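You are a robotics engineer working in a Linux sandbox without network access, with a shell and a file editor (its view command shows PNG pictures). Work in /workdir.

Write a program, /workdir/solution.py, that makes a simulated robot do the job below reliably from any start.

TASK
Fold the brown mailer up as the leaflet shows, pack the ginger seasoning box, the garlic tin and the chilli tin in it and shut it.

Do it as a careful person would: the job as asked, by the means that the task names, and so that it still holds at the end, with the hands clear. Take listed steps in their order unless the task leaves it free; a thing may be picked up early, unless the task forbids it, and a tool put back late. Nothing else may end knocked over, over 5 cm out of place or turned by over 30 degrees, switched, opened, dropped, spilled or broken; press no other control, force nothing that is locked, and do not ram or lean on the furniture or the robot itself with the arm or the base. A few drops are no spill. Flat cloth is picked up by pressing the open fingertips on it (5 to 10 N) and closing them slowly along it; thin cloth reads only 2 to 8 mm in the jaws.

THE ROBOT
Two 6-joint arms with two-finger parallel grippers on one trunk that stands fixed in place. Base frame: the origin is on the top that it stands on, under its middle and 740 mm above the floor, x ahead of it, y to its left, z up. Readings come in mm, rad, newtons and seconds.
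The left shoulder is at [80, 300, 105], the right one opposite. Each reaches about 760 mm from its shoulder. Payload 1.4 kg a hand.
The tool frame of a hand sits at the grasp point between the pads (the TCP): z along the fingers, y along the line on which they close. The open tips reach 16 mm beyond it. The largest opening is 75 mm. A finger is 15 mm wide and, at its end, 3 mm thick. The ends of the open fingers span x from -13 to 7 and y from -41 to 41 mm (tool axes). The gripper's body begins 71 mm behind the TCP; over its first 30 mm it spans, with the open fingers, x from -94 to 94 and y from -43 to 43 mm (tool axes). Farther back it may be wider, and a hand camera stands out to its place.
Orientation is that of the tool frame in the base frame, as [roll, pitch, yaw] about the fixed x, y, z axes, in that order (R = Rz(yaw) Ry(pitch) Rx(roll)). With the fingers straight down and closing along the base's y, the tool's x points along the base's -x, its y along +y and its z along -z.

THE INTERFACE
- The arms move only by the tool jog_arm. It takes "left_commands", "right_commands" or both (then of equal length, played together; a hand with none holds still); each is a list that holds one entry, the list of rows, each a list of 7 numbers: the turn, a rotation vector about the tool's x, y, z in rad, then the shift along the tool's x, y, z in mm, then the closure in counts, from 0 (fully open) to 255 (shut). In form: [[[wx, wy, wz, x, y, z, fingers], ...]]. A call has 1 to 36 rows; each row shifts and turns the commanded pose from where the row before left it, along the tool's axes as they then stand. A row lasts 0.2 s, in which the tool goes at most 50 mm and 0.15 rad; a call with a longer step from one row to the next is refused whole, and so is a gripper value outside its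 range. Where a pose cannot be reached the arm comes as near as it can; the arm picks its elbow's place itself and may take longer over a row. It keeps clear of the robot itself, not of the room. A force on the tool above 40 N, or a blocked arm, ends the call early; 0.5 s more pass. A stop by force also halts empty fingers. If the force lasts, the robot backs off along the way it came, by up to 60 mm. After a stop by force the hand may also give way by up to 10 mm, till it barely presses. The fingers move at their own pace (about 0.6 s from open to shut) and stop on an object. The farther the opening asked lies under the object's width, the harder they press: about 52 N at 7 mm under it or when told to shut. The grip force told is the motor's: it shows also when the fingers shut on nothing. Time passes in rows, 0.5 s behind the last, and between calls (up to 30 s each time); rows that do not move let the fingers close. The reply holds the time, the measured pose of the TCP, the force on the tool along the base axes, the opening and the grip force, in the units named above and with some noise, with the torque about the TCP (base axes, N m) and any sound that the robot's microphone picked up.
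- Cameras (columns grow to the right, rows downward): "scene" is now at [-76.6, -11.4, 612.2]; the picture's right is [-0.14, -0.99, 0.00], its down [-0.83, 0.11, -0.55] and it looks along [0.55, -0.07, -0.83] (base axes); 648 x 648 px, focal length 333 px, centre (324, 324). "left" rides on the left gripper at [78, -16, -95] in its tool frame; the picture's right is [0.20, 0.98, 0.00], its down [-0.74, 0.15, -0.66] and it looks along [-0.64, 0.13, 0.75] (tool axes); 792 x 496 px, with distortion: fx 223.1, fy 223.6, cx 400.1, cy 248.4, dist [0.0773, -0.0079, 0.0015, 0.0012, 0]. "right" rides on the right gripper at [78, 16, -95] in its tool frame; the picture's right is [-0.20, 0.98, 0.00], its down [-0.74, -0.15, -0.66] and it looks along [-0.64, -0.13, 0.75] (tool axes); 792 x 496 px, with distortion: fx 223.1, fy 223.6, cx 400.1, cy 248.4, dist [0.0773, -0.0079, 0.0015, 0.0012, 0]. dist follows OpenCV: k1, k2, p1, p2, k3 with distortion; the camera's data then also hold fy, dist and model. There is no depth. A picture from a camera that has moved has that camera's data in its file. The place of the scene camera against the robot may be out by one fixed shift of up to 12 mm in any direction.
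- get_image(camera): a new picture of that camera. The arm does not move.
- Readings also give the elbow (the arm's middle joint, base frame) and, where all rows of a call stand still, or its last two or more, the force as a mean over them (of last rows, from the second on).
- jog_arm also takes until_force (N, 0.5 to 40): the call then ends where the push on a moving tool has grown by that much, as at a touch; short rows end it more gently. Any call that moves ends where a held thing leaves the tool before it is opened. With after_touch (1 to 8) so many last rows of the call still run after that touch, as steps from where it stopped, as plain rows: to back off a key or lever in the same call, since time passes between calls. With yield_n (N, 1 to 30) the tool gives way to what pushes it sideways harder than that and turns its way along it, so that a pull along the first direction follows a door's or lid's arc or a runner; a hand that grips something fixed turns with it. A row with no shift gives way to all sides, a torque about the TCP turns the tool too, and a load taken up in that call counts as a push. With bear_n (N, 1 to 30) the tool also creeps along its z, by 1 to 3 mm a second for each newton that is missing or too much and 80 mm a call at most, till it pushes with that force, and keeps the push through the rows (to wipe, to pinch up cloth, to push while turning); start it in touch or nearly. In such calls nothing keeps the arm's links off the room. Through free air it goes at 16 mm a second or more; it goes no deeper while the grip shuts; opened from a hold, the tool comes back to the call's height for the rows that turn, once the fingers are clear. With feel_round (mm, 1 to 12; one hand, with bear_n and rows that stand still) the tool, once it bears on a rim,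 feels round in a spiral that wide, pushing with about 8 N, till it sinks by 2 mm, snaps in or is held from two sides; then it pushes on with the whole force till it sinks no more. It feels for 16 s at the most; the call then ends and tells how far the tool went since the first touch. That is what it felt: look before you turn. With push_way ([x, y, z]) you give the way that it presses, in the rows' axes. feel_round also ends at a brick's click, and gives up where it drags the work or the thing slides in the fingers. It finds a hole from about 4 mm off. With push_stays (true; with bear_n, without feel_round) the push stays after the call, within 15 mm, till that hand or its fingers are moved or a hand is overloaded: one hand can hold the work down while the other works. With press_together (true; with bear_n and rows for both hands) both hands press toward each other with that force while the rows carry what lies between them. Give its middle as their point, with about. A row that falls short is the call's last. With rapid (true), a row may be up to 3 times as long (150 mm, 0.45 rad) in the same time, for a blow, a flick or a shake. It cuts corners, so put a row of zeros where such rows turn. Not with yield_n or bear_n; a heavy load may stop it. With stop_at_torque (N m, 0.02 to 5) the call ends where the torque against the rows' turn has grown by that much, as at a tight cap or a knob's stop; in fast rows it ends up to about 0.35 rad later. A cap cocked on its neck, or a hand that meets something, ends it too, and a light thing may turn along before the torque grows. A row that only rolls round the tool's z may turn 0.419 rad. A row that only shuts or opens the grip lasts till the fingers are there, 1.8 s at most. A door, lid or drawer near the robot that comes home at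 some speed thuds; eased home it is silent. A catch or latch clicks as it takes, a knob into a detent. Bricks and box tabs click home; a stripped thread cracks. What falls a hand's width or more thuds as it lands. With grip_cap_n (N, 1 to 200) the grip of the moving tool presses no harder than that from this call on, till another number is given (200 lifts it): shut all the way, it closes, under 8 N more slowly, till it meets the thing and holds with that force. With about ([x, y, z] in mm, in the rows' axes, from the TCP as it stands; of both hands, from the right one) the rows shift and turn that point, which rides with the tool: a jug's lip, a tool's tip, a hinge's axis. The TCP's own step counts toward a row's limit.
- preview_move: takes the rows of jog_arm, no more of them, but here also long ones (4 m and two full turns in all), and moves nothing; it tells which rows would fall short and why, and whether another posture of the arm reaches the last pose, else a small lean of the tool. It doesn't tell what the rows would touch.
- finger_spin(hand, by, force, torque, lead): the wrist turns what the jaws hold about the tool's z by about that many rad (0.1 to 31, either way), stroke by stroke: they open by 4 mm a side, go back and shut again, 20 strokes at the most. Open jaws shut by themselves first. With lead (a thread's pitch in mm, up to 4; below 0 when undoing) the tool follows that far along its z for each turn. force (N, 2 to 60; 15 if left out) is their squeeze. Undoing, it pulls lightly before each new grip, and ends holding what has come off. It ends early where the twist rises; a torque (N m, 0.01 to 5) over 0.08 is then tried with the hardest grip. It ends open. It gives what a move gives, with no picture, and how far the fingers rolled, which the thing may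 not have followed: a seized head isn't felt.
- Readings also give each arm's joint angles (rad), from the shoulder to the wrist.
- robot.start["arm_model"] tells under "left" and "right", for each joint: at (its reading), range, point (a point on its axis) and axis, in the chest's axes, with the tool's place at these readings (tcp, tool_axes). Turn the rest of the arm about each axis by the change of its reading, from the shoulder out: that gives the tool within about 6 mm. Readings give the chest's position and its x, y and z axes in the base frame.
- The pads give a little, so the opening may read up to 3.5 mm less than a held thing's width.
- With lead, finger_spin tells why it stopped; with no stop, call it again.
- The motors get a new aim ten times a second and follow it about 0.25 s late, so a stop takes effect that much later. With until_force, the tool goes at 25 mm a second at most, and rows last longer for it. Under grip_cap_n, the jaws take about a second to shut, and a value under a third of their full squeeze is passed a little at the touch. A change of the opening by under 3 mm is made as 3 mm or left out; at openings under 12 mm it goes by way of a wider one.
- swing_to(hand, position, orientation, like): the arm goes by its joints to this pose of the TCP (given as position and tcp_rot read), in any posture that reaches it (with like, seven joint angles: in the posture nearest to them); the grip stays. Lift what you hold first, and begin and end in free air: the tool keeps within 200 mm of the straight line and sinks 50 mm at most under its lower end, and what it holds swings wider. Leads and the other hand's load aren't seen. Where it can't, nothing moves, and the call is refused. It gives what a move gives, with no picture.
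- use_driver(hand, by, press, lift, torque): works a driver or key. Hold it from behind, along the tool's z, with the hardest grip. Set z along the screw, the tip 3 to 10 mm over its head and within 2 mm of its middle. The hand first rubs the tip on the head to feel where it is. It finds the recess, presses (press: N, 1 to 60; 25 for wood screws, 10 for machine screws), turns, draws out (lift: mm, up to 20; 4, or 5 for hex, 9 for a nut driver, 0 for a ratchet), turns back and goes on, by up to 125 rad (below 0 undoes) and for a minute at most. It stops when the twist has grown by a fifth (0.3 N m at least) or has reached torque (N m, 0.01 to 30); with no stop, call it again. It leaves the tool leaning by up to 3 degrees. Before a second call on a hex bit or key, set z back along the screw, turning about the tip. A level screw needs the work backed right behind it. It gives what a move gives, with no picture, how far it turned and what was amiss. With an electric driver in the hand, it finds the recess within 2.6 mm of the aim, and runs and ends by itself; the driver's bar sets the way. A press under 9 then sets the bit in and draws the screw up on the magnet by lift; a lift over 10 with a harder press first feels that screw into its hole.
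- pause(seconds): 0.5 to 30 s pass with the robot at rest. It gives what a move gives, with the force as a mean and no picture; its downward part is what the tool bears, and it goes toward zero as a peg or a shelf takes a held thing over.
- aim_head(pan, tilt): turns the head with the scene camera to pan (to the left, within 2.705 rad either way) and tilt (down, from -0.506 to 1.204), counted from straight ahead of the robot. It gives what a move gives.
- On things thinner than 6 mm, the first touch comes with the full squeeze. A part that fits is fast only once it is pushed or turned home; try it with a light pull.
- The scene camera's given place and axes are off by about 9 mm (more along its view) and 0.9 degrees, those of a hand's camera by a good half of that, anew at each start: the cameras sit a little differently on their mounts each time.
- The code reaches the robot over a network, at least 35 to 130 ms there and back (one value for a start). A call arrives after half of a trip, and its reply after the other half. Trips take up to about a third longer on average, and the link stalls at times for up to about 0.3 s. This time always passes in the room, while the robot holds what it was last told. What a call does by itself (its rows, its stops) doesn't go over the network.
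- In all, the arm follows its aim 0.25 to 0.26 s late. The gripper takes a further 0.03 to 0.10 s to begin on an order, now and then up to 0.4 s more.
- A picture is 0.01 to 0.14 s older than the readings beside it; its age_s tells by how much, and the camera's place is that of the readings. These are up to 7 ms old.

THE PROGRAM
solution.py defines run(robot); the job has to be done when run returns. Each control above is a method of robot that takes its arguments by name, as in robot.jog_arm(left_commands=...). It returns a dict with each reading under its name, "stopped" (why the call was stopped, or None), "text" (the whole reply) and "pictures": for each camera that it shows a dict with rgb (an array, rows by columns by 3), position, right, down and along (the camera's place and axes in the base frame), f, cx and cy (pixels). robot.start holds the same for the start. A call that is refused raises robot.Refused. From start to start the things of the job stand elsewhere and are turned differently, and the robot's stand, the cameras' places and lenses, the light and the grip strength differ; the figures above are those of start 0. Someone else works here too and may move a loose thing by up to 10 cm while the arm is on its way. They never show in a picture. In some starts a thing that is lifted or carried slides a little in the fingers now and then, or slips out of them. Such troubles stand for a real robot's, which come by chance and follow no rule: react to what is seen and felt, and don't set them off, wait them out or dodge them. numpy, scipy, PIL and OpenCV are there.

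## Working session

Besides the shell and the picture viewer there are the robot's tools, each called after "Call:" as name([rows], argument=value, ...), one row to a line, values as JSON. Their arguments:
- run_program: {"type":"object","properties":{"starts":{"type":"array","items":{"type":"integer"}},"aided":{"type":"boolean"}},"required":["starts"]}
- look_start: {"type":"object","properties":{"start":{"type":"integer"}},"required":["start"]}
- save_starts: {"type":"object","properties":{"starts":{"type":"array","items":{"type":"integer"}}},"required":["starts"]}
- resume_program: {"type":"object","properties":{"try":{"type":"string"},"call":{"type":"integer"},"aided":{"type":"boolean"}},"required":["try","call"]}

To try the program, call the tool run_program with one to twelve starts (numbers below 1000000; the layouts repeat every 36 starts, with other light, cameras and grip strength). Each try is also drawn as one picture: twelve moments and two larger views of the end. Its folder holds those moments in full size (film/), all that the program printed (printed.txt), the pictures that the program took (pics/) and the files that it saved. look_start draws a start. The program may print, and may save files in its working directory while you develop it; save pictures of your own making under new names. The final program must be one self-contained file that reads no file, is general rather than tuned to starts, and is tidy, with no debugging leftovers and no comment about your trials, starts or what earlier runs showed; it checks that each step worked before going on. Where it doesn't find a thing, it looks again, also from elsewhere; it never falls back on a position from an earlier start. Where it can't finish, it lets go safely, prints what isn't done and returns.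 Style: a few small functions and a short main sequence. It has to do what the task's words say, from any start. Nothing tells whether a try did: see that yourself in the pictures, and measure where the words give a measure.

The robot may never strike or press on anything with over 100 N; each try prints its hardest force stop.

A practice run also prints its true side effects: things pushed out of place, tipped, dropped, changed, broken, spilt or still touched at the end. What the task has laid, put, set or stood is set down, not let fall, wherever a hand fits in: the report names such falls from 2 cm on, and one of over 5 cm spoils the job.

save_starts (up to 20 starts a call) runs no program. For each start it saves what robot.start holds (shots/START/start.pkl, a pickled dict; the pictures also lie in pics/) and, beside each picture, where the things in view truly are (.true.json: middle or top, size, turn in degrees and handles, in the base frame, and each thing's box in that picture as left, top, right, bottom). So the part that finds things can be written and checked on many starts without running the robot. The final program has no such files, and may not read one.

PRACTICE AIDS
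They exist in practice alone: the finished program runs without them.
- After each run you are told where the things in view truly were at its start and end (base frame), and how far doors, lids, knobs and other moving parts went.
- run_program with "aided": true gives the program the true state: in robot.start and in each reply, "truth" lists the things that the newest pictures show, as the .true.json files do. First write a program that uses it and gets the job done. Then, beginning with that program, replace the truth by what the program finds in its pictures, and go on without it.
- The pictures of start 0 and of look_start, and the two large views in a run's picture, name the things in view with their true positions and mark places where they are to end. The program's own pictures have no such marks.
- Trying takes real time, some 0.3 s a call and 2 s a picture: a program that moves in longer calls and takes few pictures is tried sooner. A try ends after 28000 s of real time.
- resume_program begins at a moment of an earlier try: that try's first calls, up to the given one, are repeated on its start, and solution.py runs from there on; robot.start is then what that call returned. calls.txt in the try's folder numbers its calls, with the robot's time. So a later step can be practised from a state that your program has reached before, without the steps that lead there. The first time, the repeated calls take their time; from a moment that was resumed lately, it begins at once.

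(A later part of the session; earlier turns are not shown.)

```bash
cd /workdir && cat src/a_geometry.py src/b_arm.py src/c_box.py
```

```text
"""Folds a roll-end mailer from its flat blank, packs three goods in it and shuts it."""
import cv2
import numpy as np
from scipy.ndimage import map_coordinates
from scipy.spatial.transform import Rotation

# ---------------------------------------------------------------- geometry

X, Y, Z = np.eye(3)
HANDS = ('left', 'right')
SIDE = {'left': 1, 'right': -1}
OTHER = {'left': 'right', 'right': 'left'}


class Failed(Exception):
    """A step did not work and the job cannot go on."""


def vec(*a):
    return np.array(a, float)


def unit(v):
    return v / (np.linalg.norm(v, axis=-1, keepdims=True) + 1e-12)


def rot(v):
    return cv2.Rodrigues(np.asarray(v, float))[0]


def turn(axis, degrees):
    return rot(axis * np.radians(degrees))


def log(R):
    return Rotation.from_matrix(R).as_rotvec()


def heading(degrees):
    return turn(Z, degrees)[:, 0]


def frame(z, x):
    """Tool axes with the fingers along z and the camera side toward x."""
    z = unit(z)
    y = unit(np.cross(z, x))
    return np.column_stack([np.cross(y, z), y, z])


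def solve(residuals, x, scales, robust=slice(None)):
    """Gauss-Newton steps; residuals beyond the scale of a step count for little."""
    for scale in scales:
        r = residuals(x)
        J = np.stack([(residuals(x + d * 1e-3) - r) / 1e-3 for d in np.eye(len(x))], 1)
        w = np.ones(len(r))
        w[robust] = 1 / (1 + (r[robust] / scale) ** 2)
        x = x - np.linalg.solve(J.T @ (J * w[:, None]), J.T @ (w * r))
    return x


# ---------------------------------------------------------------- the arms

Q_LOW = vec(-2.58, -1.535, 0.035, -1.535, 0.035, -2.059)
Q_HIGH = vec(3.01, 2.059, 3.054, 1.535, 3.106, 2.059)
WRIST = vec(-44, 0, -166.3)
UPPER, FORE, FORE_BEND, LINK = 264.0, np.hypot(245, 60), np.arctan2(60, 245), 74.0
FRICTION = np.radians([0.12, 0.2, 0.15, 0.45, 0.55, 0.55])
# Expected size of an arm's errors: joint zeros (deg), tool place at the start (mm), camera mount (mm, deg).
ARM_ERROR = vec(0.8, 0.8, 0.8, 4, 4, 4, 2.5, 2.5, 2.5, 4, 4, 4, 0.6, 0.6, 0.6)


def base_of(hand):
    return vec(60, 300 * SIDE[hand], 105)


def ik(hand, p, R):
    """Joint angles for a tool pose, and the least room to a limit (rad; below 0: out of reach)."""
    w = p + R @ WRIST - base_of(hand)
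    yaw = np.arctan2(w[1], w[0])
    out, across = vec(np.cos(yaw), np.sin(yaw), 0), vec(-np.sin(yaw), np.cos(yaw), 0)
    z = R[:, 2]
    pitch = np.arctan2(-z[2], z @ out)
    link = out * np.cos(pitch) - Z * np.sin(pitch)
    a, b = (w - LINK * link) @ out - 20, (w - LINK * link)[2]
    r = np.hypot(a, b)
    bend = np.arccos(np.clip((r * r - UPPER ** 2 - FORE ** 2) / (2 * UPPER * FORE), -1, 1))
    q2 = np.arctan2(a, b) - np.arctan2(FORE * np.sin(bend), UPPER + FORE * np.cos(bend))
    q3 = bend + FORE_BEND
    q4 = (pitch - q2 - q3 + 1.5 * np.pi) % (2 * np.pi) - np.pi
    x0 = np.cross(across, link)
    roll = np.arctan2(R[:, 0] @ np.cross(z, x0), R[:, 0] @ x0)
    s = -SIDE[hand]
    q = vec(s * yaw, q2, q3, q4, np.pi / 2 - s * np.arcsin(np.clip(z @ across, -1, 1)), s * roll)
    return q, min((q - Q_LOW).min(), (Q_HIGH - q).min(), (UPPER + FORE - 8 - r) / 50)


def fk(hand, q):
    """Tool pose for joint angles, and the places of shoulder, elbow and the two wrist joints."""
    s = -SIDE[hand]
    R = rot(Z * s * q[0])
    shoulder = base_of(hand) + R @ X * 20
    R = R @ rot(Y * q[1])
    elbow = shoulder + R @ Z * UPPER
    R = R @ rot(Y * (q[2] - np.pi / 2))
    pitch = elbow + R @ vec(245, 0, 60)
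    R = R @ rot(Y * q[3])
    wrist = pitch + R @ X * LINK
    R = R @ rot(-Z * s * (q[4] - np.pi / 2)) @ rot(X * s * q[5]) @ rot(Y * np.pi / 2)
    return wrist - R @ WRIST, R, (shoulder, elbow, pitch, wrist)


class Arm:
    """One arm: its readings, what it was last told, and how its true pose differs from the readings."""

    def __init__(self, hand, start):
        self.hand = hand
        self.read(start)
        self.first = self.q
        self.set_error(np.zeros(15))
        self.forget_aim()
        self.opening = 75.0 if self.gap > 73 else self.gap
        picture = start['pictures'][hand]
        p, R = self.told
        self.mount = (R.T @ (vec(*picture['position']) - p),
                      np.array([picture[k] for k in ('right', 'down', 'along')]) @ R)

    def read(self, reply):
        self.gap = reply[self.hand + '_finger_gap']
        self.force = vec(*reply[self.hand + '_wrist_force'])
        self.reading = (vec(*reply[self.hand + '_position']),
                        Rotation.from_euler('xyz', reply[self.hand + '_tcp_rot']).as_matrix())
        self.q = ik(self.hand, *self.reading)[0]

    def set_error(self, error):
        self.error = error
        self.zero = np.radians(error[:6])
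        self.shift = (fk(self.hand, self.first)[0] - fk(self.hand, self.first + self.zero)[0]
                      + error[6:9] - 2.5 * Z)

    def forget_aim(self):
        self.told, self.aim, self.lead = self.reading, self.q, np.zeros(6)

    def pose(self, q=None):
        p, R, _ = fk(self.hand, (self.q if q is None else q) + self.zero)
        return p + self.shift, R

    @property
    def goal(self):
        return (*self.pose(self.aim), self.opening)

    def joints(self, p, R):
        q, room = ik(self.hand, p - self.shift, R)
        q = q - self.zero
        return q, min((q - Q_LOW).min(), (Q_HIGH - q).min(), room + 0.1)

    def camera_in_tool(self):
        return self.mount[0] + self.error[9:12], self.mount[1] @ rot(np.radians(self.error[12:]))

    def camera(self, q=None):
        """Place of the hand camera and its axes (rows: right, down, along)."""
        (p, R), (place, axes) = self.pose(q), self.camera_in_tool()
        return p + R @ place, axes @ R.T

    def row(self, q, opening):
        """The jog row to the joint angles q, led by the friction of each joint."""
        self.lead = np.clip(self.lead + 4 * (q - self.aim), -np.maximum(FRICTION, -self.lead),
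                            np.maximum(FRICTION, self.lead))
        (p0, R0), (p, R, _) = self.told, fk(self.hand, q + self.lead)
        self.told, self.aim, self.opening = (p, R), q, opening
        counts = int(round(np.clip(255 * (1 - opening / 75), 0, 255)))
        return [*map(float, log(R0.T @ R)), *map(float, R0.T @ (p - p0)), counts]

    def balls(self):
        """Spheres (middle, radius) that hold the arm down to the gripper's body."""
        shoulder, elbow, pitch, wrist = fk(self.hand, self.q)[2]
        p, R = self.pose()
        chain = [shoulder * vec(1, 1, 0), shoulder, elbow, pitch, wrist, p + R @ vec(-44, 0, -75)]
        return [(a + (b - a) * s, 48) for a, b in zip(chain, chain[1:]) for s in np.linspace(0, 1, 9)]


# ---------------------------------------------------------------- the mailer
# Flat coordinates in mm: u toward the front wall, v along it, origin in the middle of the base.

CARD = 3.0


def mirrored(half):
    return half + [(u, -v) for u, v in half[::-1]]


def make_panels():
    """Each panel as (parent, point on its crease, way from the crease to its free edge, outline)."""
    panels = {
        'base': (None, (0, 0), (1, 0), mirrored([(56.5, 98.3), (-56.5, 98.3)])),
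        'front': ('base', (56.5, 0), (1, 0),
                  mirrored([(110, 3), (113, 8), (120, 10), (120, 96.3), (56.5, 96.3)])),
        'back': ('base', (-56.5, 0), (-1, 0), mirrored([(-56.5, 96.3), (-119.5, 96.3)])),
        'lid': ('back', (-119.5, 0), (-1, 0), mirrored([(-119.5, 87.4), (-230, 87.4)])),
        'tuck': ('lid', (-230, 0), (-1, 0), mirrored([(-230, 82.7), (-264, 82.7), (-280, 78), (-287, 63)])),
    }
    ear = [(59.6, 95), (118, 95), (116.3, 123), (102, 148.2), (62.5, 148.2), (59.6, 146)]
    wing = [(-122.7, 87.4), (-128.5, 106), (-136, 116), (-152.4, 130.8), (-170, 141.7), (-204.6, 141.7),
            (-224, 87.4)]
    edge = [(51, 230.4), (41.7, 230.4), (39.7, 233.1), (19.9, 233.1), (17.9, 230.4)]
    for s, name in ((1, '+'), (-1, '-')):
        parts = {
            'front ear': ('front', 95, ear),
            'back ear': ('back', 95, [(-u, v) for u, v in ear]),
            'outer': ('base', 98.3, [(58.1, 98.3), (58.1, 161.3), (-58.1, 161.3), (-58.1, 98.3)]),
            'top': ('outer' + name, 161.3, [(54.2, 161.3), (54.2, 168.2), (-54.2, 168.2), (-54.2, 161.3)]),
            'inner': ('top' + name, 168.2,
                      [(54.2, 168.2)] + edge + [(-u, v) for u, v in edge[::-1]] + [(-54.2, 168.2)]),
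            'wing': ('lid', 87.4, wing)}
        for part, (parent, crease, outline) in parts.items():
            panels[part + name] = (parent, (0, s * crease), (0, s), [(u, s * v) for u, v in outline])
    return {name: (parent, vec(*point, CARD / 2), vec(*way, 0), np.array(outline, float))
            for name, (parent, point, way, outline) in panels.items()}


PANELS = make_panels()
NAMES = list(PANELS)
SLOTS = [np.array([(u - 11.8, v - 2.6), (u + 11.8, v - 2.6), (u + 11.8, v + 2.6), (u - 11.8, v + 2.6)])
         for u in (-29.9, 29.9) for v in (-92.4, 92.4)]


def panel_map():
    """The index of the panel at each mm of the flat blank, from (-300, -250) on; -1 where there is none."""
    labels = np.full((450, 500), -1, np.int32)
    for label, outline in [*enumerate(p[3] for p in PANELS.values()), *((-1, slot) for slot in SLOTS)]:
        cv2.fillPoly(labels, [np.int32((outline[:, ::-1] + (250, 300)) * 16)], label, shift=4)
    return labels


def edge_points():
    """Points along all edges: place, tangent, outward normal, panel, and whether the edge is a crease."""
    rows = []
    for index, outline, hole in [*((i, p[3], 1) for i, p in enumerate(PANELS.values())),
                                 *((0, slot, -1) for slot in SLOTS)]:
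        _, point, way, _ = PANELS[NAMES[index]]
        ahead = np.roll(outline, -1, 0)
        sense = hole * np.sign(np.sum(outline[:, 0] * ahead[:, 1] - outline[:, 1] * ahead[:, 0]))
        for a, b in zip(outline, ahead):
            length = np.linalg.norm(b - a)
            t = (b - a) / max(length, 1e-6)
            n = sense * vec(t[1], -t[0])
            count = int(length / (5 if hole > 0 else 3))
            for s in (np.arange(count) + 0.5) / max(count, 1):
                p = a + (b - a) * s
                crease = index > 0 and abs((p - point[:2]) @ way[:2]) < 0.1
                child = hole > 0 and any(parent == NAMES[index] and abs((p - q[:2]) @ w[:2]) < 2
                                         for parent, q, w, _ in PANELS.values())
                if not child:
                    rows.append([*p, CARD / 2, *t, 0, *n, 0, index, crease])
    rows = np.array(rows)
    return rows[:, :3], rows[:, 3:6], rows[:, 6:9], rows[:, 9].astype(int), rows[:, 10] > 0


LABELS = panel_map()
EDGE_PLACE, EDGE_TANGENT, EDGE_NORMAL, EDGE_PANEL, EDGE_CREASE = edge_points()


class Box:
    """The mailer's state: x, y, heading of its front and the angle of each crease (mm, degrees)."""

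    def __init__(self, x, y, front):
        self.state = np.r_[x, y, front, np.zeros(len(NAMES) - 1)]

    def __getitem__(self, name):
        return self.state[2 + NAMES.index(name)]

    def __setitem__(self, name, angle):
        self.state[2 + NAMES.index(name)] = angle

    @property
    def middle(self):
        return vec(*self.state[:2], 0)

    @property
    def axes(self):
        return turn(Z, self.state[2])

    def at(self, u, v, z):
        return self.middle + self.axes @ vec(u, v, z)

    def way(self, u, v, z):
        return self.axes @ unit(vec(u, v, z))


def panel_poses(state):
    """Rotation and shift of each panel from flat coordinates into the base frame."""
    Rs, ts = [turn(Z, state[2])], [vec(*state[:2], 0)]
    for (parent, point, way, _), angle in zip(list(PANELS.values())[1:], state[3:]):
        i, R = NAMES.index(parent), turn(vec(way[1], -way[0], 0), angle)
        Rs.append(Rs[i] @ R)
        ts.append(ts[i] + Rs[i] @ (point - R @ point))
    return np.array(Rs), np.array(ts)


def card_along(poses, origin, points, skip):
    """For rays from origin through points, the share of the way at which they first meet card."""
    Rs, ts = poses
    o = np.einsum('pji,pj->pi', Rs, origin - ts)
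    d = np.einsum('pji,nj->npi', Rs, points - origin)
    s = (CARD / 2 - o[:, 2]) / np.where(abs(d[..., 2]) < 1e-9, 1e-9, d[..., 2])
    cell = np.clip(o[:, :2] + d[..., :2] * s[..., None] + (300.5, 250.5), 0, (449, 499)).astype(int)
    index = np.arange(len(Rs))
    hit = (LABELS[cell[..., 0], cell[..., 1]] == index) & (s > 0) & (index != skip[:, None])
    return np.where(hit, s, np.inf).min(1)
```

```bash
cd /workdir && cat src/d_view.py src/e_rig.py
```

```text
# ---------------------------------------------------------------- seeing

FINGER = np.array([(8, -1, 18), (8, 5, 18), (-15, -1, 10), (9, 1, -70), (9, 28, -70), (9, 27, -50),
                   (-70, 1, -55), (-70, 27, -55)], float)
BODY = np.array([(x, y, z) for x in (-90, 8) for y in (-50, 50) for z in (-110, -60)], float)
MAST = [(Z * z, 65 if z < 60 else 35) for z in range(0, 400, 25)]


class View:
    """A picture with its camera's pose, and a mask of what the robot itself hides in it."""

    def __init__(self, picture, place, axes, arms=()):
        self.rgb, self.place, self.axes = picture['rgb'], place, axes
        self.f = vec(picture['f'], picture.get('fy', picture['f']))
        self.centre = vec(picture['cx'], picture['cy'])
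        self.lens = picture.get('dist', np.zeros(5))
        smooth = cv2.GaussianBlur(self.rgb.astype(np.float32), (0, 0), 0.7)
        self.light = np.log(smooth.sum(2) + 30)
        brown = smooth[..., 0] - smooth[..., 2]
        self.brown = brown / max(np.percentile(brown, 95), 25)
        self.hidden = np.zeros(self.rgb.shape[:2], np.uint8)
        self.hide(MAST + [ball for arm in arms for ball in arm.balls()], arms)

    def project(self, points, place=None, axes=None):
        local = (points - (self.place if place is None else place)) @ (self.axes if axes is None else axes).T
        x, y = (local[..., i] / np.maximum(local[..., 2], 1e-3) for i in (0, 1))
        k1, k2, p1, p2, _ = self.lens
        r2 = np.minimum(x * x + y * y, 5.0)
        k = 1 + k1 * r2 + k2 * r2 * r2
        return np.stack([x * k + 2 * p1 * x * y + p2 * (r2 + 2 * x * x),
                         y * k + p1 * (r2 + 2 * y * y) + 2 * p2 * x * y], -1).clip(-9, 9) * self.f + self.centre

    def hide(self, balls, arms):
        shapes = [middle + radius * unit(np.array([(x, y, z) for x in (-1, 0, 1) for y in (-1, 0, 1)
                                                   for z in (-1, 0, 1)], float))
                  for middle, radius in balls if np.linalg.norm(middle - self.place) > 150]
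        for arm in arms:
            p, R = arm.pose()
            shapes += [p + part @ R.T for part in
                       (BODY, *((FINGER + Y * arm.gap / 2) * (1, s, 1) for s in (1, -1)))]
        for corners in shapes:
            if ((corners - self.place) @ self.axes[2]).min() > 5:
                cv2.fillConvexPoly(self.hidden, cv2.convexHull(np.int32(self.project(corners))), 1)
        self.hidden = cv2.dilate(self.hidden, np.ones((7, 7)))

    def shows(self, points, pixels):
        inside = ((pixels > 3) & (pixels < vec(*self.hidden.shape[::-1]) - 4)).all(-1)
        return (inside & ((points - self.place) @ self.axes[2] > 20)
                & (self.sample(self.hidden, pixels, 0) == 0))

    @staticmethod
    def sample(image, pixels, order=1):
        return map_coordinates(image, [pixels[..., 1], pixels[..., 0]], order=order, mode='nearest')


def outline(view, state, chosen=slice(None)):
    """The box's visible edges in a view: panel, flat place, pixel, outward normal, and card behind or not."""
    poses = Rs, ts = panel_poses(state)
    panel, crease = EDGE_PANEL[chosen], EDGE_CREASE[chosen]
    R = Rs[panel]
    place, tangent, normal = (np.einsum('nij,nj->ni', R, a[chosen])
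                              for a in (EDGE_PLACE, EDGE_TANGENT, EDGE_NORMAL))
    place += ts[panel]
    sight = unit(view.place - place)
    facing, side = (sight * R[:, :, 2]).sum(1), (sight * normal).sum(1)
    flat = EDGE_PLACE[chosen] - Z * (CARD / 2 * np.sign(facing * side))[:, None]
    edge = np.einsum('nij,nj->ni', R, flat) + ts[panel]
    across = unit(np.cross(tangent, sight))
    across *= np.sign((across * normal).sum(1, keepdims=True) + 1e-9)
    pixel = view.project(edge)
    along = unit(view.project(edge + 0.5 * tangent) - pixel)[:, ::-1] * (1, -1)
    along *= np.sign(((view.project(edge + 0.5 * across) - pixel) * along).sum(1, keepdims=True) + 1e-9)
    distance = np.linalg.norm(view.place - place, axis=1)
    beyond = card_along(poses, view.place, edge + 2.5 * across, panel)
    seen = (view.shows(edge, pixel) & ((card_along(poses, view.place, edge - across, panel) - 1) * distance > -4)
            & (abs(beyond - 1) * distance > 6) & (abs((tangent * sight).sum(1)) < 0.95)
            & (~crease | (state[2 + panel] > 30)))
    return panel[seen], flat[seen], pixel[seen], along[seen], np.isfinite(beyond)[seen]


def edge_strength(view, pixel, normal, on_card, reach):
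    """How much the picture looks like an edge of the card at each step along the normals."""
    steps = np.arange(-reach - 1, reach + 1.01, 0.5)
    at = pixel[:, None] + steps[:, None] * normal[:, None]
    brown, light = view.sample(view.brown, at), view.sample(view.light, at)
    strength = np.where(on_card[:, None], 2 * abs(light[:, :-4] - light[:, 4:]), brown[:, :-4] - brown[:, 4:])
    return steps[2:-2], strength * (view.sample(view.hidden, at[:, 2:-2], 0) == 0)


def match_edges(view, state, reach):
    """Visible edge points with the pixel at which the picture shows them, and how many were looked for."""
    panel, flat, pixel, normal, on_card = outline(view, state)
    steps, strength = edge_strength(view, pixel, normal, on_card, reach)
    best = np.clip((strength * np.exp(-0.8 * (steps / reach) ** 2)).argmax(1), 1, len(steps) - 2)
    a, b, c = (strength[np.arange(len(best)), best + k] for k in (-1, 0, 1))
    offset = steps[best] + 0.5 * np.clip(0.5 * (a - c) / (a - 2 * b + c - 1e-6), -1, 1)
    found = b > 0.12
    return panel[found], flat[found], (pixel + offset[:, None] * normal)[found], normal[found], len(found)


def fit(views, state, spread, camera_spread, reaches):
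    """Fits the box's state and each camera's pose to the edges in the views.

    The spreads tell how far each may be off. Gives the state and the share of edge points that match."""
    free = np.flatnonzero(spread)
    poses = [(view.place, view.axes) for view in views]
    scale = np.r_[spread[free], np.tile(np.repeat(camera_spread, 3), len(views))]
    x, start = np.zeros(len(scale)), state.copy()

    def unpack(x):
        now = start.copy()
        now[free] += x[:len(free)]
        return now, [(place + d[:3], axes @ rot(np.radians(d[3:])))
                     for (place, axes), d in zip(poses, x[len(free):].reshape(-1, 6))]

    def residuals(x):
        now, cameras = unpack(x)
        Rs, ts = panel_poses(now)
        return np.concatenate([x / scale] + [
            0.5 * ((view.project(np.einsum('nij,nj->ni', Rs[panel], flat) + ts[panel], *camera) - pixel)
                   * normal).sum(1)
            for view, camera, (panel, flat, pixel, normal, _) in zip(views, cameras, matches)])

    for reach in reaches:
        matches = [match_edges(view, state, reach) for view in views]
        x = solve(residuals, x, (reach / 4, max(reach / 12, 0.3)), slice(len(x), None))
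        state, cameras = unpack(x)
        for view, camera in zip(views, cameras):
            view.place, view.axes = camera
    good = np.sum(abs(residuals(x)[len(x):]) < 0.6)
    return state, good / max(sum(m[4] for m in matches), 1), good


def table_map(view, height, step=5.0):
    """The picture laid on a level plane: the points, their colours and whether each is in sight."""
    x, y = np.meshgrid(np.arange(-200, 620, step), np.arange(-700, 760, step), indexing='ij')
    points = np.dstack([x, y, 0 * x + height])
    pixels = view.project(points)
    colours = cv2.remap(view.rgb, *np.float32(pixels).transpose(2, 0, 1), cv2.INTER_LINEAR)
    return points, np.float32(colours), view.shows(points, pixels)


def best_placing(evidence, points, shape, headings):
    """Lays a shape (a square mask about its origin) over a map: best score, place and heading."""
    found, middle = [], (len(shape) - 1) / 2
    for degrees in headings:
        turned = cv2.warpAffine(shape, cv2.getRotationMatrix2D((middle, middle), degrees, 1), shape.shape)
        ring = cv2.dilate(turned, np.ones((9, 9))) - turned
        kernel = turned / turned.sum() - ring / ring.sum()
        score = cv2.filter2D(evidence, -1, kernel, borderType=cv2.BORDER_CONSTANT)
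        found.append((score.max(), *points.reshape(-1, 3)[score.argmax(), :2], degrees))
    return max(found)


def find_blank(view):
    """The flat blank in a picture of the scene camera, or None."""
    points, colours, seen = table_map(view, CARD)
    warm = (colours[..., 0] - colours[..., 2]) / (colours.sum(2) + 20)
    warm -= np.median(warm[seen & (abs(points[..., 0] - 150) < 150)].clip(max=np.percentile(warm[seen], 40)))
    shape = np.float32(np.pad(LABELS >= 0, ((25, 176), (75, 76)))[::5, ::5])
    evidence = np.float32((np.clip(warm / 0.15, 0, 1) - 0.5) * seen)
    _, *placing = best_placing(evidence, points, shape, range(-180, 180, 4))
    box = Box(*placing)
    box.state, share, _ = fit([view], box.state, np.r_[60, 60, 20, np.zeros(16)], (9, 0.9), (10, 6, 4, 3))
    return box if share > 0.6 else None


# ---------------------------------------------------------------- moving

TIP = 16.0
OPEN, SHUT = 75.0, 0.0


def lean(toward, degrees, camera):
    """Tool axes: fingers down with the camera on the given side, then leant to point toward a way."""
    return turn(unit(np.cross(toward, Z)), degrees) @ frame(-Z, camera)


def tip_at(point, R, opening, finger=0):
    """The goal that puts one fingertip (+1, -1: on that side of the tool's y; 0: their middle) at a point."""
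    return point - R @ vec(0, finger * opening / 2, TIP), R, opening


class Rig:
    """The robot, moved in true poses."""

    def __init__(self, robot):
        self.robot = robot
        self.arms = {hand: Arm(hand, robot.start) for hand in HANDS}
        self.sightings = []

    def take(self, reply):
        for arm in self.arms.values():
            arm.read(reply)
        return reply

    def play(self, plans, hold=0, **options):
        """Runs each hand's list of (joint angles, opening). Gives why it ended early, or None."""
        count = max(map(len, plans.values())) + hold
        for first in range(0, count, 36):
            rows = {hand + '_commands': [[self.arms[hand].row(*plan[min(i, len(plan) - 1)])
                                          for i in range(first, min(first + 36, count))]]
                    for hand, plan in plans.items()}
            reply = self.take(self.robot.jog_arm(**rows, **options))
            if reply['stopped'] or 'out of reach' in reply['text']:
                for hand in plans:
                    self.arms[hand].forget_aim()
                return reply['stopped'] or 'out of reach'
        return None

    def move(self, paths, pace=30, **options):
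        """Takes each hand through its goals (place, axes, opening) in straight lines, pace mm to a row."""
        plans = {hand: [] for hand in paths}
        last = {hand: self.arms[hand].goal for hand in paths}
        for goals in zip(*paths.values()):
            steps = {hand: (p - last[hand][0], log(last[hand][1].T @ R), opening - last[hand][2])
                     for hand, (p, R, opening) in zip(paths, goals)}
            count = 1 + int(max(max(np.linalg.norm(shift), 330 * np.linalg.norm(spin), abs(change) / 2)
                                for shift, spin, change in steps.values()) / pace)
            for hand, (shift, spin, change) in steps.items():
                p, R, opening = last[hand]
                for s in np.arange(1, count + 1) / count:
                    q, room = self.arms[hand].joints(p + shift * s, R @ rot(spin * s))
                    if room < 0:
                        raise Failed(f'the {hand} arm cannot reach {np.round(p + shift * s)}')
                    plans[hand].append((q, opening + change * s))
            last = dict(zip(paths, goals))
        return self.play(plans, **options)

    def swing(self, goals, floor=60):
        """Takes each hand to its goal by its joints, with the tool no lower than floor on the way."""
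        plans = {}
        for hand, (p, R, opening) in goals.items():
            arm = self.arms[hand]
            q, room = arm.joints(p, R)
            if room < 0:
                raise Failed(f'the {hand} arm cannot reach {np.round(p)}')
            low = min(floor, p[2], arm.goal[0][2])
            plans[hand], last = [], arm.goal
            fine = [arm.pose(arm.aim + (q - arm.aim) * s) for s in np.linspace(0, 1, 150)]
            for place, axes in fine:
                place[2] = max(place[2], low)
            for (place, axes), (ahead, then) in zip(fine, fine[1:]):
                if np.linalg.norm(ahead - last[0]) > 40 or np.linalg.norm(log(then.T @ last[1])) > 0.115:
                    plans[hand].append((arm.joints(place, axes)[0], opening))
                    last = place, axes
            plans[hand].append((q, opening))
        return self.play(plans, hold=1)

    def settle(self, hand, tolerance=1.0):
        """Pushes the joints of a hand in free air the last bit to their aim."""
        arm = self.arms[hand]
        for _ in range(4):
            if np.linalg.norm(arm.pose()[0] - arm.goal[0]) < tolerance:
                break
            arm.lead = np.clip(arm.lead + arm.aim - arm.q, -0.05, 0.05)
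            self.play({hand: [(arm.aim, arm.opening)]})

    def view(self, camera):
        picture = self.robot.get_image(camera=camera)['pictures'][camera]
        if camera in HANDS:
            return View(picture, *self.arms[camera].camera(), self.arms.values())
        axes = np.array([picture[k] for k in ('right', 'down', 'along')])
        return View(picture, vec(*picture['position']), axes, self.arms.values())

    def aim_head(self, point):
        self.take(self.robot.aim_head(pan=float(np.arctan2(point[1], point[0] + 100)), tilt=float(
            np.clip(np.arctan2(610, np.hypot(point[0] + 80, point[1])), 0, 1.2))))

    def park(self, *hands):
        self.swing({hand: (vec(300, 300 * SIDE[hand], 300), lean(X, 45, -X), OPEN) for hand in hands}, 150)


# ---------------------------------------------------------------- calibrating

def survey_poses(arm, box, count):
    """Poses with widely differing wrist angles from which the hand camera sees the blank."""
    random, found = np.random.default_rng(0), []
    for _ in range(4000):
        p = box.middle + random.uniform((-90, -160, 80), (120, 160, 190))
        R = lean(heading(random.uniform(0, 360)), random.uniform(0, 48), heading(random.uniform(0, 360)))
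        q, room = arm.joints(p, R)
        place, axes = arm.camera(q)
        wrist = p + R @ WRIST
        if (room > 0.2 and q[1] > -0.2 and axes[2, 2] < -0.5 and wrist[1] * SIDE[arm.hand] > -60
                and min(np.hypot(*point[:2]) for point in (p, place, wrist)) > 160
                and np.hypot(*(wrist - base_of(arm.hand))[:2]) > 170
                and np.linalg.norm(place - axes[2] * place[2] / axes[2, 2] - box.middle) < 110):
            found.append((q, (p, R, OPEN)))
    chosen = found[:1]
    while found and len(chosen) < count:
        chosen.append(max(found, key=lambda a: min(np.linalg.norm(a[0] - b[0]) for b in chosen)))
    return [goal for _, goal in sorted(chosen, key=lambda a: a[0][5])]


def adjust(rig, box):
    """Fits both arms' errors and the blank's place to where the hand cameras found themselves."""
    places = 1 + max(sighting[0] for sighting in rig.sightings)

    def residuals(x):
        for arm, error in zip(rig.arms.values(), x[:30].reshape(2, 15)):
            arm.set_error(error)
        parts = [x[:30] / np.tile(ARM_ERROR, 2)]
        for index, hand, q, state, place, axes in rig.sightings:
            shift = x[30 + 3 * index:][:3]
            middle, R = vec(*state[:2], 0), turn(Z, shift[2])
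            p, A = rig.arms[hand].camera(q)
            parts += [(middle + R @ (place - middle) + vec(*shift[:2], 0) - p) / 0.9,
                      np.degrees(log(A.T @ axes @ R.T)) / 0.3]
        return np.concatenate(parts + [x[30:] / 50])

    x = solve(residuals, np.zeros(30 + 3 * places), (100, 10, 4, 2, 2), slice(30, None))
    box.state[:3] = rig.sightings[-1][3][:3] + x[-3:]
    return np.median(abs(residuals(x)[30:]))


def calibrate(rig, box, hands, count=7):
    """Looks at the flat blank from several poses of each hand, to learn the arms' errors and its place."""
    index = 1 + max((sighting[0] for sighting in rig.sightings), default=-1)
    for hand in hands:
        before = len(rig.sightings)
        for goal in survey_poses(rig.arms[hand], box, count):
            rig.swing({hand: goal}, 80)
            view = rig.view(hand)
            _, share, matched = fit([view], box.state, np.zeros(19), (20, 5), (30, 25, 15, 15, 8, 4, 2.5))
            if share > 0.6 and matched > 80:
                rig.sightings.append((index, hand, rig.arms[hand].q, box.state.copy(), view.place, view.axes))
        rig.park(hand)
        if len(rig.sightings) < before + count // 2:
            raise Failed(f'the {hand} camera does not see the blank well enough')
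    return adjust(rig, box)
```

```bash
cd /workdir && cat src/f_skills.py src/z_dev.py solution.py spy.py tools/dry.py tools/v.py tools/build.py
```

```text
# ---------------------------------------------------------------- handling

WORKPLACE = vec(230, 0, 180)


def backed(goal, by, way=None):
    """The same goal, drawn back along the fingers (or shifted along a way)."""
    p, R, opening = goal
    return p + by * (-R[:, 2] if way is None else way), R, opening


def room_for(arm, goals):
    return min(arm.joints(p, R)[1] for p, R, _ in goals)


def level_hand(arm, crease, way, lean_in):
    """Tool axes, fingers down and closing along way, from which the arm can best lean over a crease."""
    axis = np.cross(way, Z)

    def room(R):
        return room_for(arm, [tip_at(crease, turn(axis, a) @ R, OPEN, -np.sign(R[:, 1] @ way))
                              for a in (0, lean_in)])

    options = [lean(-side, tilt, side) for tilt in (0, 10, 20) for side in (axis, -axis)]
    return max(options, key=lambda R: min(room(R), 0.15))


def lever_up(rig, hand, crease, way, reach, lean_in=46, cap=22, deep=8):
    """One fingertip presses into the crease, the other shuts on the flap's edge, and the hand leans in."""
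    arm, axis = rig.arms[hand], np.cross(way, Z)
    R = level_hand(arm, crease, way, lean_in)
    inner, pivot = -np.sign(R[:, 1] @ way), crease - 2 * way + 7 * abs(R[2, 0]) * Z
    goal = tip_at(pivot, turn(axis, -2) @ R, min(reach + 10, OPEN), inner)
    rig.swing({hand: backed(goal, 70, Z)})
    rig.move({hand: [backed(goal, 4, Z)]})
    rig.settle(hand, 1.5)
    rig.move({hand: [backed(goal, -deep, Z)]}, 4)
    rig.play({hand: [(arm.aim, SHUT)]}, hold=4, grip_cap_n=cap)
    gap = arm.gap
    rig.move({hand: [(*tip_at(pivot - deep * Z, turn(axis, a) @ R, gap, inner)[:2], SHUT)
                     for a in np.linspace(0, lean_in, 6)[1:]]}, 20)
    arm.opening = wide = min(gap + 12, OPEN)
    rig.move({hand: [tip_at(pivot + 3 * Z, turn(axis, lean_in) @ R, wide, inner),
                     tip_at(pivot + 12 * Z, turn(axis, lean_in - 25) @ R, OPEN, inner),
                     tip_at(pivot + 80 * Z, R, OPEN, inner)]}, grip_cap_n=200)


def pinch(rig, hand, crease, way, reach, R):
    """Shuts the jaws from above on a steep flap close to its crease, which brings it upright."""
    inner, foot = -np.sign(R[:, 1] @ way), crease - 1.5 * way
    goal = tip_at(foot + 7 * Z + (min(reach, 0) - 6) * way, R, min(abs(reach) + 20, OPEN), inner)
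    rig.swing({hand: backed(goal, 70, Z)})
    rig.move({hand: [goal]})
    rig.settle(hand, 3)
    rig.move({hand: [tip_at(foot + 7 * Z, R, SHUT)]}, 4, hold=2)


def carry(rig, hand, box, place, v=0):
    """Takes the blank by its raised front wall to a place (x, y, heading), turning it to the left."""
    arm, spin = rig.arms[hand], (place[2] - box.state[2] + 45) % 360 - 45

    def path(side):
        poses = [(box.middle + (vec(*place[:2], 0) - box.middle) * min(2 * s, 1), turn(Z, spin * s) @ box.axes)
                 for s in np.linspace(0, 1, 13)]
        return [tip_at(p + A @ vec(55, v, 10.5), frame(-Z, side * A[:, 1]), SHUT) for p, A in poses]

    goals = max(map(path, (1, -1)), key=lambda goals: room_for(arm, goals))
    pinch(rig, hand, box.at(56.5, v, CARD), box.way(1, 0, 0), 63.5 * np.cos(np.radians(box['front'])), goals[0][1])
    rig.move({hand: goals[1:]}, 25)
    rig.settle(hand, 2)
    p, R, _ = arm.goal
    rig.move({hand: [(p, R, 30), (p + 30 * Z, R, 60), (p + 110 * Z, R, OPEN)]}, 20)
    box.state[:3] = place


def press_over(rig, hand, crease, way, reach, peak):
    """Pinches a steep flap, leans it over, and presses it on down to the peak angle with the outer finger."""
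    arm, axis = rig.arms[hand], np.cross(way, Z)
    R = level_hand(arm, crease, way, 38)
    outer, hinge = np.sign(R[:, 1] @ way), crease - 1.5 * Z

    def on_flap(radius, angle, lean_in, opening):
        point = hinge + turn(axis, angle) @ (radius * way - 1.5 * Z)
        return tip_at(point, turn(axis, lean_in) @ R, opening, outer)

    pinch(rig, hand, crease, way, reach, R)
    rig.move({hand: [on_flap(8, 90 + a, a, SHUT) for a in (12, 25, 38)]}, 20)
    rig.move({hand: [on_flap(10, 130, 38, 12), on_flap(40, 135, 38, 12), on_flap(44, 140, 20, 30),
                     on_flap(45, 145, 0, 45)]}, 10)
    rig.move({hand: [on_flap(45, a, 0, 45) for a in np.linspace(145, peak, 4)[1:]]}, 6, hold=1)
    rig.say('pressed', I(arm.force), I(rig.take(rig.robot.pause(seconds=1))[hand + '_wrist_force']))
    rig.move({hand: [on_flap(45, 140, 0, 45), on_flap(50, 110, 0, 45), on_flap(90, 95, 0, 45)]}, 20)


def hold_down(rig, hand, point, R, opening=40):
    goal = tip_at(point + 7 * abs(R[2, 0]) * Z, R, opening)
    rig.swing({hand: backed(goal, 80, Z)})
    rig.move({hand: [backed(goal, 6, Z)]})
    rig.settle(hand, 3)
    rig.move({hand: [backed(goal, -(7 + 25 * (1 - R[2, 2] ** 2)), Z)]}, 5)


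def let_go(rig, hand, up=90):
    p, R = rig.arms[hand].pose()
    rig.move({hand: [(p + 6 * Z, R, rig.arms[hand].opening), (p + up * Z, R, rig.arms[hand].opening)]})



def I(v): return '('+','.join(str(int(round(x))) for x in v)+')'
import sys; sys.path.insert(0,'/workdir')
from spy import *
def look(rig,box,hand):
    v=rig.view(hand); box.state[3:]=rig.robot.true_state()[3:]; sp=np.zeros(19); sp[:3]=20,20,8; sp[3]=3
    st,sh,n=fit([v],box.state,sp,(1,0.3),(25,15,10,5,2.5)); box.state=st; rig.say('look',st[:4],round(sh,2),n)
@guarded
def run(robot):
    rig=begin(robot); box=rig.box=find_blank(rig.view('scene'))
    rig.loud=False; rig.park(*HANDS); h='left'
    r=calibrate(rig,box,[h]); rig.say('cal',round(r,2),box.state[:3],rig.arms[h].error)
    def geo(v=None):
        if v is None: v=min((-45,45),key=lambda v:box.at(56.5,v,3)[0])
        return box.at(56.5,v,3),box.way(1,0,0),63.5*np.cos(np.radians(box['front']))
    for i in range(6):
        if box['front']>35: break
        rig.tag='lever'; lever_up(rig,h,*geo()); look(rig,box,h)
    rig.mark('levered'); rig.tag='carry'; rig.loud=True
    X0={20:255,23:215}[START%36]
    carry(rig,h,box,vec(X0,0,180),v=-30); look(rig,box,h); rig.loud=False
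    rig.park(h); rig.aim_head(box.middle); rig.view('scene')
    r=calibrate(rig,box,HANDS,5); rig.say('cal',round(r,2),box.state[:3],rig.arms[h].error,rig.arms['right'].error); rig.mark('placed')
    rig.loud=True; rig.tag='press'
    press_over(rig,h,*geo(-45),{20:160,23:182}[START%36]); look(rig,box,h); rig.park(h); rig.view('scene'); rig.mark('front')
    rig.tag='hold'; hold_down(rig,h,box.at(-20,-60,3),lean(-Y,40,Y))
    o='right'; rig.tag='lid down'; R=lean(Y,20,-Y)
    hinge=box.at(-119.5,30,3); arc=lambda a: tip_at(hinge+70*vec(np.cos(np.radians(a)),0,np.sin(np.radians(a))),R,SHUT)
    rig.swing({o:backed(arc(0),70,Z)})
    for a in (-15,-30,-45):
        if rig.move({o:[arc(a)]},6,until_force=15): break
    rig.view('scene'); let_go(rig,o,120); rig.view('scene'); rig.say('lid after')
    rig.tag='front back'; hinge=box.at(56.5,55,1.5); R=lean(Y,20,-Y)
    arc=lambda a: tip_at(hinge+turn(Y,a)@vec(-48,0,5),R,SHUT)
    for low in (40,20,3):
        rig.swing({o:backed(arc(115),70,Z)}); rig.move({o:[arc(a) for a in np.linspace(115,low,8)]},12); rig.say('F',I(rig.take(rig.robot.pause(seconds=1))['right_wrist_force']))
        rig.move({o:[arc(a) for a in np.linspace(low,115,6)]+[backed(arc(115),70,Z)]},25)
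    let_go(rig,h); rig.view('scene'); rig.mark('end')
"""Development harness: logs every call, keeps pictures with their arm states, checkpoints."""
import os, sys, pickle, time, traceback, copy
import lib
from lib import *
np.set_printoptions(precision=1,suppress=True,linewidth=220)
import re
_m=re.search(r'start(\d+)',os.getcwd()); START=int(_m.group(1)) if _m else -1
def I(v): return '('+','.join(str(int(round(x))) for x in v)+')'
TN={'front wall':'front','back wall':'back','lid':'lid','tuck flap':'tuck'}
for s,n in(('right','+'),('left','-')):
    TN.update({s+' front ear':'front ear'+n,s+' back ear':'back ear'+n,s+' outer wall':'outer'+n,s+' wall top':'top'+n,s+' inner wall':'inner'+n,s+' lid wing':'wing'+n,s+' wing':'wing'+n})
SH={n:(''.join(w[0] for w in n.rstrip('+-').split()) if 'ear' in n else n.rstrip('+-')[:2])+(n[-1] if n[-1] in '+-' else '') for n in NAMES}
class Spy:
    def __init__(s,robot):
        s.robot=robot; s.start=robot.start; s.Refused=robot.Refused; s.n=0; s.truth={}; s.rig=None; s.clock=0; s.f=open('log.txt','a'); s.note(s.start); s.t0=time.time()
    def note(s,r):
        for t in r.get('truth') or []: s.truth[t['name'].replace('brown mailer ','')]=t
        s.clock=r.get('clock',s.clock)
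    def __getattr__(s,name):
        def call(**k):
            r=getattr(s.robot,name)(**k); s.n+=1; s.note(r)
            extra=[l[:150] for l in r['text'].split('\n') if l and not l.startswith(('clock','left_','right_','chest','head pan')) and 'joints allow' not in l and 'stops so far' not in l and 'as much as was asked' not in l and 'picture' not in l.lower()[:40] and not l.startswith('stopped in')]
            if extra and name!='get_image': s.log('   TEXT',extra)
            return r
        return call
    def log(s,*a): print(*a,file=s.f,flush=True)
    def true_state(s):
        b=s.truth.get('brown mailer'); st=np.zeros(19)
        if b: st[:3]=*b['centre'][:2],b['yaw']-90
        for n,t in s.truth.items():
            if n in TN and 'now' in t: st[2+NAMES.index(TN[n])]=t['now']
        return st
    def ang(s):
        b=s.truth.get('brown mailer')
        if not b: return ''
        return f"T{I(b['centre'])}{(b['yaw']-90)%360:.0f}"+(f" t{b['tilt']}" if b['tilt'] else '')+' '+show(s.true_state())
def show(st): return ' '.join(f"{SH[n]}={a:.0f}" for n,a in zip(NAMES[1:],st[3:]) if abs(a)>1.4)
class DRig(Rig):
    tag=''; loud=True
    def play(s,plans,**k):
        goal={h:s.arms[h].pose(p[-1][0])[0] for h,p in plans.items()}
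        r=Rig.play(s,plans,**k)
        if s.loud or r:
            o=f"#{s.robot.n} {s.tag}"
            for h in plans:
                a=s.arms[h]; p,R=a.pose(); o+=f" {h[0].upper()}{I(p+R[:,2]*TIP)} e{I(p-goal[h])} F{I(a.force)} g{a.gap:.0f}"
            s.robot.log(o,'STOP '+r[:60] if r else '','|',s.robot.ang())
        return r
    def view(s,camera):
        v=Rig.view(s,camera); os.makedirs('v',exist_ok=True)
        w=copy.copy(v); w.light=w.brown=None; w.rgb=cv2.imencode('.png',v.rgb)[1]; w.hidden=cv2.imencode('.png',v.hidden)[1]
        w.truth=s.robot.true_state(); w.all=dict(s.robot.truth); w.camera=camera; w.tag=s.tag; w.arms=copy.deepcopy(s.arms); w.box=copy.deepcopy(getattr(s,'box',None))
        pickle.dump(w,open(f'v/{s.robot.n:04d}.pkl','wb'))
        return v
    def say(s,*a): s.robot.log(f'#{s.robot.n} t={s.robot.clock:.0f}',*a,'|',s.robot.ang())
    def mark(s,name):
        d={k:v for k,v in s.__dict__.items() if k!='robot'}
        pickle.dump((d,s.robot.n,s.robot.truth),open(f'mark_{name}.pkl','wb')); s.say('MARK',name)
def load_view(f):
    w=pickle.load(open(f,'rb')); hid=cv2.imdecode(w.hidden,0)
    v=View(dict(rgb=cv2.imdecode(w.rgb,1),f=w.f[0],fy=w.f[1],cx=w.centre[0],cy=w.centre[1],dist=w.lens),w.place,w.axes,w.arms.values())
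    for k in('truth','all','camera','tag','arms','box'): setattr(v,k,getattr(w,k))
    return v
def begin(robot,mark=None):
    spy=Spy(robot)
    if mark:
        d,n,truth=pickle.load(open(mark,'rb')); rig=DRig.__new__(DRig); rig.__dict__.update(d); rig.robot=spy; spy.n=n; spy.truth={**truth,**spy.truth}
    else: rig=DRig(spy)
    return rig
def guarded(f):
    def run(robot):
        try: f(robot)
        except Exception: print(traceback.format_exc()[-700:])
    return run
def draw(view,state,k=1,mask=.0):
    im=(view.rgb*(1-mask*view.hidden[...,None])).astype(np.uint8); im=cv2.resize(im,None,fx=k,fy=k,interpolation=cv2.INTER_CUBIC)
    if state is not None:
        _,_,px,_,oc=outline(view,state)
        for p,o in zip(px,oc): cv2.circle(im,tuple(np.int32(((p+.5)*k-.5)*16).tolist()),14,(0,80,255) if o else (255,0,0),-1,cv2.LINE_AA,4)
    return im
"""ideal robot, vision stubbed: catches joint limits and crashes before a real run"""
import sys,os,pickle,json,glob,shutil
sys.path.insert(0,'/workdir')
S=int(sys.argv[1]); d=f'/tmp/dry_start{S}'; shutil.rmtree(d,ignore_errors=True); os.makedirs(d); os.chdir(d)
import lib
from lib import *
class Fake:
    class Refused(Exception): pass
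    def __init__(s):
        s.start=pickle.load(open(f'/workdir/shots/{S%36}/start.pkl','rb')); T={}
        for f in glob.glob(f'/workdir/shots/{S%36}/pics/*.true.json'):
            t=json.load(open(f))
            for x in (t if isinstance(t,list) else t['things']): T[x['name']]=x
        s.start['truth']=list(T.values()); s.t=0
        s.P={h:[np.array(s.start[h+'_position']),Rotation.from_euler('xyz',s.start[h+'_tcp_rot']).as_matrix(),75] for h in HANDS}
    def out(s,stopped=None):
        r=dict(s.start,text='',stopped=stopped,clock=s.t)
        for h,(p,R,g) in s.P.items():
            r[h+'_position']=list(p); r[h+'_tcp_rot']=list(Rotation.from_matrix(R).as_euler('xyz')); r[h+'_finger_gap']=g
        return r
    def jog_arm(s,**k):
        s.t+=0.6
        for h in HANDS:
            rows=k.get(h+'_commands',[[]])[0]
            for row in rows:
                assert np.linalg.norm(row[:3])<0.15 and np.linalg.norm(row[3:6])<50,('long row',row)
                s.t+=0.2/len([x for x in k if 'commands' in x])
                p,R,g=s.P[h]; p=p+R@row[3:6]; R=R@rot(row[:3]); g=75*(1-row[6]/255); s.P[h]=[p,R,g]
        return s.out()
    def swing_to(s,hand,position,orientation,**k):
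        s.P[hand][:2]=np.array(position),Rotation.from_euler('xyz',orientation).as_matrix(); s.t+=2
        return s.out()
    def __getattr__(s,n): return lambda **k:s.out()
_fit=lib.fit
def fit(views,state,spread,cs,reaches):
    if views[0].rgb.shape[0]==648 and spread[0]==60: return _fit(views,state,spread,cs,reaches)
    return state,1.0,300
lib.fit=fit
lib.DRY=True
import solution
f=Fake(); solution.run(f); print('dry time',round(f.t))
"""v.py [-c x0 y0 x1 y1] [-k scale] [-n cols] [-o t|b|n overlay] run_start:call ..."""
import sys,os,glob; sys.path.insert(0,'/workdir'); os.makedirs('/tmp/x',exist_ok=True); os.chdir('/tmp/x')
from spy import *
from PIL import Image
a=sys.argv[1:]; crop=None; k=1; cols=2; ov='n'; ims=[]; gamma=1
while a:
    x=a.pop(0)
    if x=='-c': crop=[int(a.pop(0)) for _ in range(4)]
    elif x=='-k': k=float(a.pop(0))
    elif x=='-n': cols=int(a.pop(0))
    elif x=='-o': ov=a.pop(0)
    elif x=='-g': gamma=float(a.pop(0))
    else:
        r,cs=x.split(':'); n,s=r.split('_'); d=glob.glob(f'/workdir/runs/{int(n):03d}_start{s}')+glob.glob(f'/workdir/runs/{int(n):03d}_start{s}_*')
        for c in cs.split(','):
            v=load_view(f'{d[0]}/v/{int(c):04d}.pkl'); v.rgb=(255*(v.rgb/255)**gamma).astype(np.uint8); st={'n':None,'t':v.truth,'b':v.box.state if v.box else None}[ov]
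            if ov=='t' and v.box: st=np.r_[v.box.state[:3],st[3:]]
            im=draw(v,st,k)
            if ov!='n':
                for arm in v.arms.values():
                    p,R=arm.pose()
                    for sg in(1,-1):
                        for xx in(7,-7):
                            m=(v.project(p+R@vec(xx,sg*arm.gap/2,16))+.5)*k-.5
                            if abs(m).max()<3000: cv2.circle(im,tuple(m.round().astype(int).tolist()),2,(0,255,0) if xx>0 else (0,255,255),-1)
            if crop: im=im[int(crop[1]*k):int(crop[3]*k),int(crop[0]*k):int(crop[2]*k)]
            im=np.ascontiguousarray(im); cv2.putText(im,f'{s}:{c}',(4,16),0,.55,(255,255,0),1); ims.append(im)
H=max(i.shape[0] for i in ims); W=max(i.shape[1] for i in ims); ims=[np.pad(i,((0,H-i.shape[0]),(0,W-i.shape[1]),(0,0))) for i in ims]
while len(ims)%cols: ims.append(ims[0]*0)
Image.fromarray(np.vstack([np.hstack(ims[i:i+cols]) for i in range(0,len(ims),cols)])).save('/workdir/out/a.png')
import glob
open('/workdir/lib.py','w').write(''.join(open(f).read() for f in sorted(glob.glob('/workdir/src/*.py'))))
```

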